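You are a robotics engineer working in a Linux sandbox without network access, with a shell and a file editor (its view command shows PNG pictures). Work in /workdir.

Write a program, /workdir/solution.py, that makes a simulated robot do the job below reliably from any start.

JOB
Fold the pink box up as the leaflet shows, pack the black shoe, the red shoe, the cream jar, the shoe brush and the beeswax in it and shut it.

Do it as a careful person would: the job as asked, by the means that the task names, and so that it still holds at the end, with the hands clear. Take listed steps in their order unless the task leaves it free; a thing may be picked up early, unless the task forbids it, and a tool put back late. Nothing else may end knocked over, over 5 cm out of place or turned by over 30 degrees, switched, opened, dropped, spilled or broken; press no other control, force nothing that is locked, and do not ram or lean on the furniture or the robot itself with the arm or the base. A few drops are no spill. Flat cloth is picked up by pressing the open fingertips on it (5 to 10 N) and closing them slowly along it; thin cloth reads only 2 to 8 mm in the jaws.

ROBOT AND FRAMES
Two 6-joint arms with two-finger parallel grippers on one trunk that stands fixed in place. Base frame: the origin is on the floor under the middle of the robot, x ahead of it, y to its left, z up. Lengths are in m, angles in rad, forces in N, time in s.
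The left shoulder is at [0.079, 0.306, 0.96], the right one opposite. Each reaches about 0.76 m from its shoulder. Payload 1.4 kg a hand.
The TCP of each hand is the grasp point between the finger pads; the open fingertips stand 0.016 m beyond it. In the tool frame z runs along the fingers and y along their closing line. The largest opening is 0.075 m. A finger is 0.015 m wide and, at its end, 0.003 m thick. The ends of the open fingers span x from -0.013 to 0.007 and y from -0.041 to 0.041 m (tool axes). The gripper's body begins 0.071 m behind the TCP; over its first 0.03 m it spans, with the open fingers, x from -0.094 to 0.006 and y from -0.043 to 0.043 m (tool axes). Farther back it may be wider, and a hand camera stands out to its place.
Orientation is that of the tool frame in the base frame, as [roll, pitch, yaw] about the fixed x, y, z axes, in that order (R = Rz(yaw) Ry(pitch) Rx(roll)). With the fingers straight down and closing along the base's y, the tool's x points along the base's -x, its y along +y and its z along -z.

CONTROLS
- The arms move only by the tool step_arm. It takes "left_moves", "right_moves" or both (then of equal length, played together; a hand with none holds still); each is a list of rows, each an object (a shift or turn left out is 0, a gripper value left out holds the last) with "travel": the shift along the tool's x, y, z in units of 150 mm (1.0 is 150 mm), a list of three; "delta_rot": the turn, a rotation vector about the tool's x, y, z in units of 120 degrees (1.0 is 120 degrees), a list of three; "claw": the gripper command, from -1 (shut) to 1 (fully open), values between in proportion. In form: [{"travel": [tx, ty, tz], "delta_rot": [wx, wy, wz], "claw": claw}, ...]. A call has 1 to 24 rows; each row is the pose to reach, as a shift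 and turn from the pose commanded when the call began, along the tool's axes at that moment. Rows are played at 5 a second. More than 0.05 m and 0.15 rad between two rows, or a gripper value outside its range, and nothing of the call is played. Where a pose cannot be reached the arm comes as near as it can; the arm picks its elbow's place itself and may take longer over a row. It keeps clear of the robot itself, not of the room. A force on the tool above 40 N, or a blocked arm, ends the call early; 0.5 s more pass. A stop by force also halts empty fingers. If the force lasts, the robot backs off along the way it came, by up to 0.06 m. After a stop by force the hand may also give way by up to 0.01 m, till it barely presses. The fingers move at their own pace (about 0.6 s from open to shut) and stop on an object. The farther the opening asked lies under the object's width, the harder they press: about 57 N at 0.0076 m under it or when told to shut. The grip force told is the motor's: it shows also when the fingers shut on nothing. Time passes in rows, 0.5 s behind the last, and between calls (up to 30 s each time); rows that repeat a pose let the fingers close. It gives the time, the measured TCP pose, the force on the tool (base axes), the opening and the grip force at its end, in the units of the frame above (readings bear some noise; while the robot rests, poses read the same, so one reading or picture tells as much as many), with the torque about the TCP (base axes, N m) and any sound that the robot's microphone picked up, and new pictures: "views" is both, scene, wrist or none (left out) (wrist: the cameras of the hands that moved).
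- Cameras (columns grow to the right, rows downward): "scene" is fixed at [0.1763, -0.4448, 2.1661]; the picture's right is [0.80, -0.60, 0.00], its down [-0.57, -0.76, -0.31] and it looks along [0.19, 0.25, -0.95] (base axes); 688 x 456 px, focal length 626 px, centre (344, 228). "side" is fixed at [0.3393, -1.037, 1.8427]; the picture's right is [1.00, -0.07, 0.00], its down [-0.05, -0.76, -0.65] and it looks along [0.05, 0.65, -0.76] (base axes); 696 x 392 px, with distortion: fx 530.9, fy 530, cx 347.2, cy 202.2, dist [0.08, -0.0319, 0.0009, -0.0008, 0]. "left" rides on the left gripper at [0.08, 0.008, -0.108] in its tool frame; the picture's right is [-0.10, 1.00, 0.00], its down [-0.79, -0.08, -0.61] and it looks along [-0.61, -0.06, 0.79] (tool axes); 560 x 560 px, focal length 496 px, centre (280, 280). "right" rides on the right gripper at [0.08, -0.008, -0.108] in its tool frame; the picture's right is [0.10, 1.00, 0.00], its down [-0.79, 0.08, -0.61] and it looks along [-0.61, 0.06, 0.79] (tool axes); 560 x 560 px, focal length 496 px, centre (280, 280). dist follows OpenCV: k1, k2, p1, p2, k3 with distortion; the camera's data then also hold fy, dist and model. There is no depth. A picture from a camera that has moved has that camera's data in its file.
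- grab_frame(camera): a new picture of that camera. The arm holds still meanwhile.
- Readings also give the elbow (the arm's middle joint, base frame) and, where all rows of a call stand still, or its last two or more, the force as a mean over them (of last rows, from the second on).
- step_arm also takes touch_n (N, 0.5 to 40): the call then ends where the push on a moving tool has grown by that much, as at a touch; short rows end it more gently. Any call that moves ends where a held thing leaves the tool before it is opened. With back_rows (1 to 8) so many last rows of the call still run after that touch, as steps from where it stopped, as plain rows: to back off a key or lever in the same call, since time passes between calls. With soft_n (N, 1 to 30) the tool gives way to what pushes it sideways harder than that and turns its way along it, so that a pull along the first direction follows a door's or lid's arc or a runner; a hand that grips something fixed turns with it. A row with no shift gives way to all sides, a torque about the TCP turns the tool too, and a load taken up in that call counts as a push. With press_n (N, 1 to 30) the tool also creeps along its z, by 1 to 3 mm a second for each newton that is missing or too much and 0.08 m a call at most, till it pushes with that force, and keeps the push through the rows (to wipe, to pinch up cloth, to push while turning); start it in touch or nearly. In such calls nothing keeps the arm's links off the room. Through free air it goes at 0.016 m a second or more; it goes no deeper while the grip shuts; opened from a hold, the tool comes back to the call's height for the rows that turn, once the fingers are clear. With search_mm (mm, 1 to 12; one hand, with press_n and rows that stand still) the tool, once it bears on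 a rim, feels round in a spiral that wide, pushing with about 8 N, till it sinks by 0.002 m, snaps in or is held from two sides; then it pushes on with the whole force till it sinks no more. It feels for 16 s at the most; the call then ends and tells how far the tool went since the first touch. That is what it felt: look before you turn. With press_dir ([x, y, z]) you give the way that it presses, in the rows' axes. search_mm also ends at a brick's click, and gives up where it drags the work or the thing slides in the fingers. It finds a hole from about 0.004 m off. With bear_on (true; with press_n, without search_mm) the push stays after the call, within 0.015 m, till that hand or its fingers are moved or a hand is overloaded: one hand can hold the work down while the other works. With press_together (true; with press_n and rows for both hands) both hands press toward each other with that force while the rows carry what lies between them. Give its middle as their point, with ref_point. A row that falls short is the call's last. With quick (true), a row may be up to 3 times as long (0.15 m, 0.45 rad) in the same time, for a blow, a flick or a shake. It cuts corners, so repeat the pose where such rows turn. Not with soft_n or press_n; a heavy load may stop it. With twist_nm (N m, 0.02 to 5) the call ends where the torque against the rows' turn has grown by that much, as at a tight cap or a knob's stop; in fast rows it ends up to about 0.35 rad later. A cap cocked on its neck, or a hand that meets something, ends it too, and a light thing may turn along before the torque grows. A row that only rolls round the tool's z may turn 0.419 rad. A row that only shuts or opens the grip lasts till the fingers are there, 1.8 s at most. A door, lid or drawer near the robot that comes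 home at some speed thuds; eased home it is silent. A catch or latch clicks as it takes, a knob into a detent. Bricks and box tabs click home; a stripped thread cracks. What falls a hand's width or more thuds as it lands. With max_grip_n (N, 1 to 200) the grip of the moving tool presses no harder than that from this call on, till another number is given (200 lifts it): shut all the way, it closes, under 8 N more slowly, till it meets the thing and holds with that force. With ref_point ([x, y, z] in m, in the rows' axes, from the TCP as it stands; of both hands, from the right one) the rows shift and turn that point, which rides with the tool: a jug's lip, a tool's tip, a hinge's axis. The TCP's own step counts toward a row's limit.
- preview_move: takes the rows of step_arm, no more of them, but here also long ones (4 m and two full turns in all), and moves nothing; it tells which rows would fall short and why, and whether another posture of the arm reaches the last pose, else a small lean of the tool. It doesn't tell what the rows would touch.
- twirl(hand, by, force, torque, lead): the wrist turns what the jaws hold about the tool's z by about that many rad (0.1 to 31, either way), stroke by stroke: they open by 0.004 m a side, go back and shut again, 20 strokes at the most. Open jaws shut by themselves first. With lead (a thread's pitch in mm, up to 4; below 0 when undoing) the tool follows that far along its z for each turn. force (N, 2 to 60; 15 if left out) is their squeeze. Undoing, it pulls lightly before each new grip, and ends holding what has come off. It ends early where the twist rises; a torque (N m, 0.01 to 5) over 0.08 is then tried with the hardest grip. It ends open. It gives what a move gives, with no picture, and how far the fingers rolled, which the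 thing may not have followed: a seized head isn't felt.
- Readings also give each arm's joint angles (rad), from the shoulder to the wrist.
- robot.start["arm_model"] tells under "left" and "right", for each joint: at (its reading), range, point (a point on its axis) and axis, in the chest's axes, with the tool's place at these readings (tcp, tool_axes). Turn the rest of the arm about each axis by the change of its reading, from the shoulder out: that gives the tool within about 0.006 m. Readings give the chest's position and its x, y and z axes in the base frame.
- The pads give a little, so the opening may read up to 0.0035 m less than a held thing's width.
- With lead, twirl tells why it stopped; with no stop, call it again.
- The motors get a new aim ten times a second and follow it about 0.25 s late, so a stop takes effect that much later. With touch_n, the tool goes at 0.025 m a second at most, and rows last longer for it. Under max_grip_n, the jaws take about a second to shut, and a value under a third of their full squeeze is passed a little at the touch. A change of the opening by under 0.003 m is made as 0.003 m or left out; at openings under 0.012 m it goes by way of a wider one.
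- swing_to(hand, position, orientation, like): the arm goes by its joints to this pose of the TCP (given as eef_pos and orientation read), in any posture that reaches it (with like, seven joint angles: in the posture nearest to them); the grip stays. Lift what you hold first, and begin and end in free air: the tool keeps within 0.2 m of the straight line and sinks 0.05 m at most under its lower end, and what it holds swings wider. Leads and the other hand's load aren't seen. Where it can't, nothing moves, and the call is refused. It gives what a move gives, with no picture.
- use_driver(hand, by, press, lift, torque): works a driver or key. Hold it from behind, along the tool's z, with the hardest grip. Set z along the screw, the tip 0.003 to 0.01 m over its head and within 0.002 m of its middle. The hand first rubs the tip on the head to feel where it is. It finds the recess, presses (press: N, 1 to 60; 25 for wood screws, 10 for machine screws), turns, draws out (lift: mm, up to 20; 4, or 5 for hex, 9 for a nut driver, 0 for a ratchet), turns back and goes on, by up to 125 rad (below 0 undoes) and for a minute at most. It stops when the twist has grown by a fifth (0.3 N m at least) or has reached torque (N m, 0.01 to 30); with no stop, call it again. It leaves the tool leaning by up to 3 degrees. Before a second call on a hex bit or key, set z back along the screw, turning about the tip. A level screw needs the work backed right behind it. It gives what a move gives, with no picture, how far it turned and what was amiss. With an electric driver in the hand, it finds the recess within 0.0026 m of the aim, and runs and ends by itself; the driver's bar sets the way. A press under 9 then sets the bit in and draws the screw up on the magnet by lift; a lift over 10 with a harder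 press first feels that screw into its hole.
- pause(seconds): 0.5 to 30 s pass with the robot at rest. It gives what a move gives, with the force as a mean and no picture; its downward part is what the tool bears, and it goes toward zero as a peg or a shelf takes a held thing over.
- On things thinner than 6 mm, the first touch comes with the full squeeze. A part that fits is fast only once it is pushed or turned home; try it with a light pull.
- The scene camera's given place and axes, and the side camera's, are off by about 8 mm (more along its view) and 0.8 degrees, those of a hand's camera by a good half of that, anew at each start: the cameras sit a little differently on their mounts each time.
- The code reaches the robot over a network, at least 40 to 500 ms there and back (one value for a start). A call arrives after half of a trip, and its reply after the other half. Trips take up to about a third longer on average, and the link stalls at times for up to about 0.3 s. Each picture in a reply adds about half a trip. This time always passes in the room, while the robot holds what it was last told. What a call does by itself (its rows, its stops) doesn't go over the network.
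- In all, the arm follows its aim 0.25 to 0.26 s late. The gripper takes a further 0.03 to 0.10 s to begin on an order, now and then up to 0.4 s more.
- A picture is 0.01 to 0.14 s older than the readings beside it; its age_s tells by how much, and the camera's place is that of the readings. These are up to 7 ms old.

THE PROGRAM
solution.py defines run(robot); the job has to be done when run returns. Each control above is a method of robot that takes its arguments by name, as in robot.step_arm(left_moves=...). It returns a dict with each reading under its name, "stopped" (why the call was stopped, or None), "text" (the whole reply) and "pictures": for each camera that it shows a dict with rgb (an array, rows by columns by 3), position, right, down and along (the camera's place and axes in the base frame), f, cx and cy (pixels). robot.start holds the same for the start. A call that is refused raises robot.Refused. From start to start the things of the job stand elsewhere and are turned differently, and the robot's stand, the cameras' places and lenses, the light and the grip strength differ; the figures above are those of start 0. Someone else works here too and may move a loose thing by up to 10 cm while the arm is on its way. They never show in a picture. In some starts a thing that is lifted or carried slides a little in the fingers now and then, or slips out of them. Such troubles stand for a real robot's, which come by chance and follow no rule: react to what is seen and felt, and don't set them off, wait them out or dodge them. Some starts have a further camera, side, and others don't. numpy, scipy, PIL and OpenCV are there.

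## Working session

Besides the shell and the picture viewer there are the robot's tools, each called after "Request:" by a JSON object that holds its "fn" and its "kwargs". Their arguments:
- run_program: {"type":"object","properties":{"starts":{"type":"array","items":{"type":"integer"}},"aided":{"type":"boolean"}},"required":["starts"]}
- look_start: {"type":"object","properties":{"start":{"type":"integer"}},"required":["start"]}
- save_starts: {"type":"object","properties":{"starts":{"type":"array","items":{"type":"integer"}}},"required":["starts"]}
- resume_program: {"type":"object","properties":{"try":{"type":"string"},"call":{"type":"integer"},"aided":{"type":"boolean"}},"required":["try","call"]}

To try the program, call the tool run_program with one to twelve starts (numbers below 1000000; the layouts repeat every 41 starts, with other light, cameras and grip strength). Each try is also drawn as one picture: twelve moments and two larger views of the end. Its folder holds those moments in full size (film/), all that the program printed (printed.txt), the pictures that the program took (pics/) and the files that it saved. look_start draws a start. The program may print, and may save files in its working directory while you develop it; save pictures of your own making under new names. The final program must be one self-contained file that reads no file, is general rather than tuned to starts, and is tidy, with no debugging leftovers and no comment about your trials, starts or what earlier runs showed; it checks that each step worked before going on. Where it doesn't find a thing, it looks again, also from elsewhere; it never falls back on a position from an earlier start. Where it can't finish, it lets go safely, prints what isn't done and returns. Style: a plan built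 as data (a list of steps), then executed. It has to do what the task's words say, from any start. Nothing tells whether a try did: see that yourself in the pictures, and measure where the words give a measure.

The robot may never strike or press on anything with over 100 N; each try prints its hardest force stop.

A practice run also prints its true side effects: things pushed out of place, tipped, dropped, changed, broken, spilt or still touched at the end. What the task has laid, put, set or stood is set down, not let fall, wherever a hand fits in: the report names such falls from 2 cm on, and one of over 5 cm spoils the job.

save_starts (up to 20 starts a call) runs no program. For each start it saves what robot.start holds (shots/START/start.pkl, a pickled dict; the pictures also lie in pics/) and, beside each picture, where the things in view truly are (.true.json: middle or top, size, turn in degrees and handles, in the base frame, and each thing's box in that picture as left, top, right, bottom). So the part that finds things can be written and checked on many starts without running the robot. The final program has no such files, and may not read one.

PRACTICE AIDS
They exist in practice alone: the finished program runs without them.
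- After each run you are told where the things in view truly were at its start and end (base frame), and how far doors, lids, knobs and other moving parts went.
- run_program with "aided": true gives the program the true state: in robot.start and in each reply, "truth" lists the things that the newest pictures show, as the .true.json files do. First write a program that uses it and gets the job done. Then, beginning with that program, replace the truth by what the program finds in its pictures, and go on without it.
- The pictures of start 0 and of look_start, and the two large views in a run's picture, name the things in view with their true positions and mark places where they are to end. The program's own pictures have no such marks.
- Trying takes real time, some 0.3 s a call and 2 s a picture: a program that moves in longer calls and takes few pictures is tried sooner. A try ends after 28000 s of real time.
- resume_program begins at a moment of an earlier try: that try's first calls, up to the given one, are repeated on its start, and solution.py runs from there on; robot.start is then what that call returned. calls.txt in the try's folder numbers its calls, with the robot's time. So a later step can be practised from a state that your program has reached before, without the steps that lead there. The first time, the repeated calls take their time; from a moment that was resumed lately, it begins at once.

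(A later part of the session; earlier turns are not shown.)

```bash
cd /workdir && ls old && wc -l src/*.py && cat v/alldry.out | tail -8
```

```text
dry.py
e1.py
e2.py
e3.py
e4.py
e5.py
e6.py
e7.py
e8.py
g0.py
i_shut_Y.py
k0.py
k1.py
src10
src11
src6
src7
src9
t1.py
t2.py
t3.py
t4.py
t5.py
t6.py
t7.py
tab2.py
   256 src/a_geom.py
    98 src/b_box.py
   220 src/c_arm.py
   289 src/d_see.py
   126 src/d_things.py
   217 src/e_start.py
   180 src/f_plan.py
   409 src/g_fold.py
   212 src/h_pack.py
   160 src/i_move.py
   158 src/j_shut.py
   182 src/k_run.py
  2507 total
33 ok | calls 421 cpu 18 legs 7 aside 1 setbacks 0 long 0 scores 20 16 14 14 22 19 22 16 13 22 13 13 16 20 15 13 13 7 14
34 ok | calls 439 cpu 23 legs 8 aside 2 setbacks 0 long 0 scores 20 16 14 11 22 22 19 16 13 22 13 14 16 20 22 15 13 11 15
35 ok | calls 435 cpu 20 legs 7 aside 2 setbacks 0 long 0 scores 20 14 12 14 22 22 19 16 18 22 13 13 16 19 19 15 13 12 14
36 ok | calls 463 cpu 17 legs 9 aside 3 setbacks 0 long 0 scores 20 19 14 14 22 22 20 16 16 22 13 13 19 22 17 17 13 15 15
37 Not done: pack the things; shut the lid | calls 385 cpu 27 legs 7 aside 3 setbacks 10 long 0 scores 20 18 14 14 22 19 19 16 13 22 13 14 16 22 17 16
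38 ok | calls 466 cpu 19 legs 8 aside 7 setbacks 0 long 0 scores 21 15 14 14 22 20 19 16 17 22 13 13 19 18 19 13 12 17 12 15
39 ok | calls 450 cpu 22 legs 9 aside 5 setbacks 0 long 0 scores 18 16 14 14 22 22 19 17 14 22 13 14 16 22 17 14 12 19 15 15
40 ok | calls 477 cpu 16 legs 11 aside 3 setbacks 0 long 0 scores 21 17 14 14 22 20 17 19 17 22 13 13 19 20 19 13 12 11 15
```

```bash
cd /workdir && cp -r src old/src12 && cat src/j_shut.py && cat summ.py sb.sh
```

```text
# ---------------------------------------------------------------- shutting the lid

class Sweep(Way):
    """The fingers' slanted edges raise the lid and hook over its rim; then their tips press it down."""

    WALL, LID, TORQUE, GAP = 41.1, 128.1, 240.0, 50.0
    RAMP, HOOK = np.array([-24.0, 0, -8]), np.array([-45.0, 0, -31])

    def __init__(self, angles, phase):
        self.frame, self.rest, self.phase = crease_frame(angles, "back wall"), angles["back wall"] + angles["lid"], phase
        self.reach = 54.0

    def at(self, spot, x, z, lean, force):
        return Pose(self.frame @ shift(x, 0, z) @ ry(lean) @ rz(180) @ DOWN @ shift(*-spot), self.GAP,
                    self.frame[:3, :3] @ (force[0], 0, force[1]), spot)

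    def behind(self, angle):
        """The lid and the back wall rise as one."""
        radius, spot = self.WALL + self.LID + 1, self.RAMP + (self.HOOK - self.RAMP) * np.clip((angle - 72) / 24, 0, 1)
        need = self.TORQUE / radius * np.clip((angle - self.rest) / 25, 0, 1)
        return self.at(spot, radius * cos(angle), radius * sin(angle), np.clip(95 - angle, 0, 45), (-need * sin(angle), need * cos(angle)))

    def hooked(self, slope):
        """Pushing down the lid keeps the box from sliding."""
        need, along = self.TORQUE / self.LID, np.interp(slope, (50, 75), (2, 5))
        force = along * cos(slope) - need * sin(slope), -along * sin(slope) - need * cos(slope)
        return self.at(self.HOOK, -(self.LID + 1) * cos(slope), self.WALL + (self.LID + 1) * sin(slope), np.interp(slope, (38, 56), (-12, 0)), force)

    def on_lid(self, slope, lean=45, back=-0.3, down=4.5):
        off = CARD / 2 + FINGER_END * abs(sin(lean - slope))
        x, z = off * sin(slope) - self.reach * cos(slope), self.WALL + self.reach * sin(slope) + off * cos(slope)
        return self.at(np.array([0, 0, TIP]), x, z, lean, (back, -down))

    def feel_lid(self, lean=45):
        """The lid's slope, and how far along it the fingertips stand. They sink in a little as they press."""
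        x, _, z = apply(inverse(self.frame) @ self.arm.tool(), (0, 0, TIP)) - (0, 0, self.WALL)
        off = CARD / 2 + FINGER_END * abs(sin(lean - bearing(-x, z))) - 0.19 * length(self.arm.push())
        return bearing(-x, z) - bearing(np.hypot(x, z), off), np.hypot(x, z)

    def outline(self):
        start = self.behind(self.rest - 10)
        return [[Pose(shift(z=60) @ start.tool, self.GAP), start, self.behind(70), self.behind(98), self.hooked(78)],
                [self.hooked(56), self.hooked(36), self.on_lid(31, -12), self.on_lid(28, 15), self.on_lid(0, 0, 0, 13)],
                [self.on_lid(26), self.on_lid(8, 45, -4.5, 12)]][self.phase]


class Shoehorn(Finger):
    """A fingertip folds the lid's flap in and goes down with it, till its edge is behind the front wall."""

    DEPTH, RADIUS, LOWEST = 138.1, 24.0, 46.0

    def tip(self, x, z, push=0.0):
        return self.at(x + 2.7, z, 20, 60.0, (-push, 0), inner=True)

    def on_flap(self, slope, flap, push=0.0, off=0.0):
        """On the flap's face, or so far before it, with the lid at a slope and the flap at an angle to the lid."""
        x = Sweep.LID * cos(slope) + self.RADIUS * cos(flap - slope) + CARD / 2 * sin(flap - slope) - self.DEPTH
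        z = Sweep.WALL + Sweep.LID * sin(slope) - self.RADIUS * sin(flap - slope) + CARD / 2 * cos(flap - slope)
        return self.tip(x + off, max(z, self.LOWEST), push)

    def outline(self):
        return [self.tip(32, 95), self.on_flap(24, 67, off=18), self.on_flap(22, 90, 3), self.on_flap(13, 106, 6)]


def shut_ways(angles, _):
    walls, frame = surface(angles, family("back wall") + FRONT), crease_frame(angles, "front wall")
    horns = [Shoehorn(frame, sense, pitch) for sense in (1, -1) for pitch in (-30, -20, -10, 0, 10, 20)]
    helps = (Ways(front_pinches(-100, -70, 70, 100), surface({**angles, "back wall": 90, "lid": 12}, FRONT)), None,
             Ways(horns, surface({**angles, "back wall": 90, "lid": 77}, FRONT + ["lid flap"])))
    return [(Ways([Sweep(angles, phase)], walls), help) for phase, help in enumerate(helps)]


def lower_lid(cell, sweep, pinch):
    """Bring the lid up and over till its flap hangs just above the front wall."""
    arm, (top, start) = sweep.arm, sweep.outline()[:2]
    arm.move(top, top, top.toward(start, 0.5))
    arm.settle(1.5)
    arm.move(start, step=12)
    arm.move(*[sweep.behind(angle) for angle in np.linspace(sweep.rest - 6, 98, 18)], sweep.hooked(80), step=10)
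    show("hooked", sweep)
    expect(sweep.arm.push()[2] < -2.5, "the fingers did not hook over the lid's rim")
    cell.world.set_angle("back wall", 90, 1)
    cell.world.set_angle("lid", 12, 3)
    let_go(pinch)
    park(cell, pinch.arm.hand)
    arm.move(*[sweep.hooked(slope) for slope in (74, 68, 62, 56, 52, 48, 44, 40, 36)], step=6)
    show(36, sweep)
    arm.move(*[sweep.on_lid(*stage) for stage in ((33, -12), (31, -12), (29, 0), (28, 15), (27, 30), (26, 45))], step=6)
    show(26, sweep)
    cell.world.set_angle("lid", 64, 3)


def steer_flap_in(cell, sweep, horn, higher):
    """One hand presses the lid down while the other holds its flap in; the first leans against that push."""
    def both(slope, flap, push, down=None):
        down = down or 4.5 + 0.7 * push
        cell.move({sweep.arm: [sweep.on_lid(slope - 0.3 * (down - 9) * (down > 9), 45, -0.3 - max(0.75 * push, 0.38 * down - 1), down)],
                   horn.arm: [horn.on_flap(slope + higher, flap, push)]}, step=4, turn=3)
        show(("A", slope, "%.1f" % sweep.feel_lid()[0]), sweep); show("   B", horn)  #D

    slope, sweep.reach = sweep.feel_lid()
    slope = np.clip(slope, 18, 30)
    horn.arm.move(horn.on_flap(slope + higher, 67, off=18))
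    horn.arm.settle()
    horn.arm.move(horn.on_flap(slope + higher, 67, off=3), step=8)
    for share, flap, push in ((0.25, 80, 2), (0.6, 95, 3.6)):
        both(slope + (20 - slope) * share, flap, push)
    for push in (5.2, 6.5, 8, 9.5):
        both(20, 110, push)
        if horn.place()[0] < -9:
            break
    for slope in (17, 14, 12):
        both(slope, 93 + slope, push)
    for down in (11, 14, 17, 20, 23):
        if sweep.feel_lid()[0] < 9 or horn.place()[0] > -2:
            break
        both(8, 98, 4.5, down)
    inside = sweep.feel_lid()[0] < 10.5 and horn.place()[0] < -2
    cell.move({sweep.arm: [sweep.on_lid(6, 45, -1, 9) if inside else sweep.on_lid(14)], horn.arm: [horn.tip(15, 53)]}, step=4, turn=3)
    horn.arm.move(horn.tip(32, 75))
    return inside


def tuck_flap(cell, sweep, horn):
    """The lid would spring open if it were let go, so it stays under the fingers till its flap is in."""
    travel(horn.arm, horn.outline()[0])
    cell.world.set_angle("lid", 90 - sweep.feel_lid()[0], 3)
    with contextlib.suppress(Stuck):
        check_box(cell, [horn.arm.hand], sweep, horn)
    print("  lid felt", sweep.feel_lid(), believed(cell.world), truebox())  #D
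    for higher in (0, -2.5, 2.5, 0):
        if steer_flap_in(cell, sweep, horn, higher):
            break
        sweep.arm.move(sweep.on_lid(25, 45, -1.5, 3), step=4)
    else:
        raise Stuck("the lid's flap would not go in")
    park(cell, horn.arm.hand)
    sweep.arm.move(sweep.on_lid(4, 20, 0, 12), sweep.on_lid(0, 0, 0, 13), sweep.on_lid(0, 0, 0, 13), step=4)
    show("home", sweep)
    sweep.arm.move(sweep.on_lid(0, 0, 0, 0.1), step=5)
    sweep.arm.move(Pose(shift(z=50) @ sweep.arm.goal.tool), step=8)


def shut_lid(cell, _, sweep, pinch, *later):
    world, before, horn = cell.world, cell.world.box(), later[-1]
    take_places(cell, sweep, pinch)
    horn.follow(before, world.box())
    likely = {"back wall": 50, "lid": 45}
    try:
        lower_lid(cell, sweep, pinch)
        tuck_flap(cell, sweep, horn)
        likely = {"back wall": 90, "lid": 90}
        world.set_angle("lid flap", 86, 3)
    finally:
        for crease, angle in likely.items():
            world.set_angle(crease, angle, 30)


# python3 summ.py RUN : one line per start, and the lines before each setback
import sys,glob,re
n=int(sys.argv[2]) if len(sys.argv)>2 else 2
for f in sorted(glob.glob(f'/workdir/runs/{int(sys.argv[1]):03d}_*/log.txt')):
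    L=[l.rstrip() for l in open(f)]
    print('#####',f.split('/')[-2],'legs',sum('== leg' in l for l in L),'aside',sum('== aside' in l for l in L),L[-1][:60])
    do=''
    for i,l in enumerate(L):
        if l.startswith('== DO'): do=l
        if l.startswith('Setback'):
            print(do[6:150])
            for k in [k for k in L[max(i-12,0):i] if not k.startswith(('    see','CHECK','== DO'))][-n:] if n else []: print('   ',re.sub(r'\b(S[LR]|[FB][LR])(8[3-9]|9[012]) ?','',k)[:140])
            print(' ->',i,l[9:120])
#!/bin/bash
# ./sb.sh RUN START PATTERN [before] [after] : lines round the first setback that matches
grep -v "    see\|CHECKPOINT" runs/$(printf %03d $1)_start$2/log.txt | grep -m1 -B${4:-6} -A${5:-0} "$3" | sed -E 's/\b(S[LR]|[FB][LR]|FW)(8[3-9]|9[012]) ?//g; s/\b(WT|IW)[0-9]+ ?//g; s/ +/ /g; s/np.float64//g' | cut -c1-${W:-170}
```

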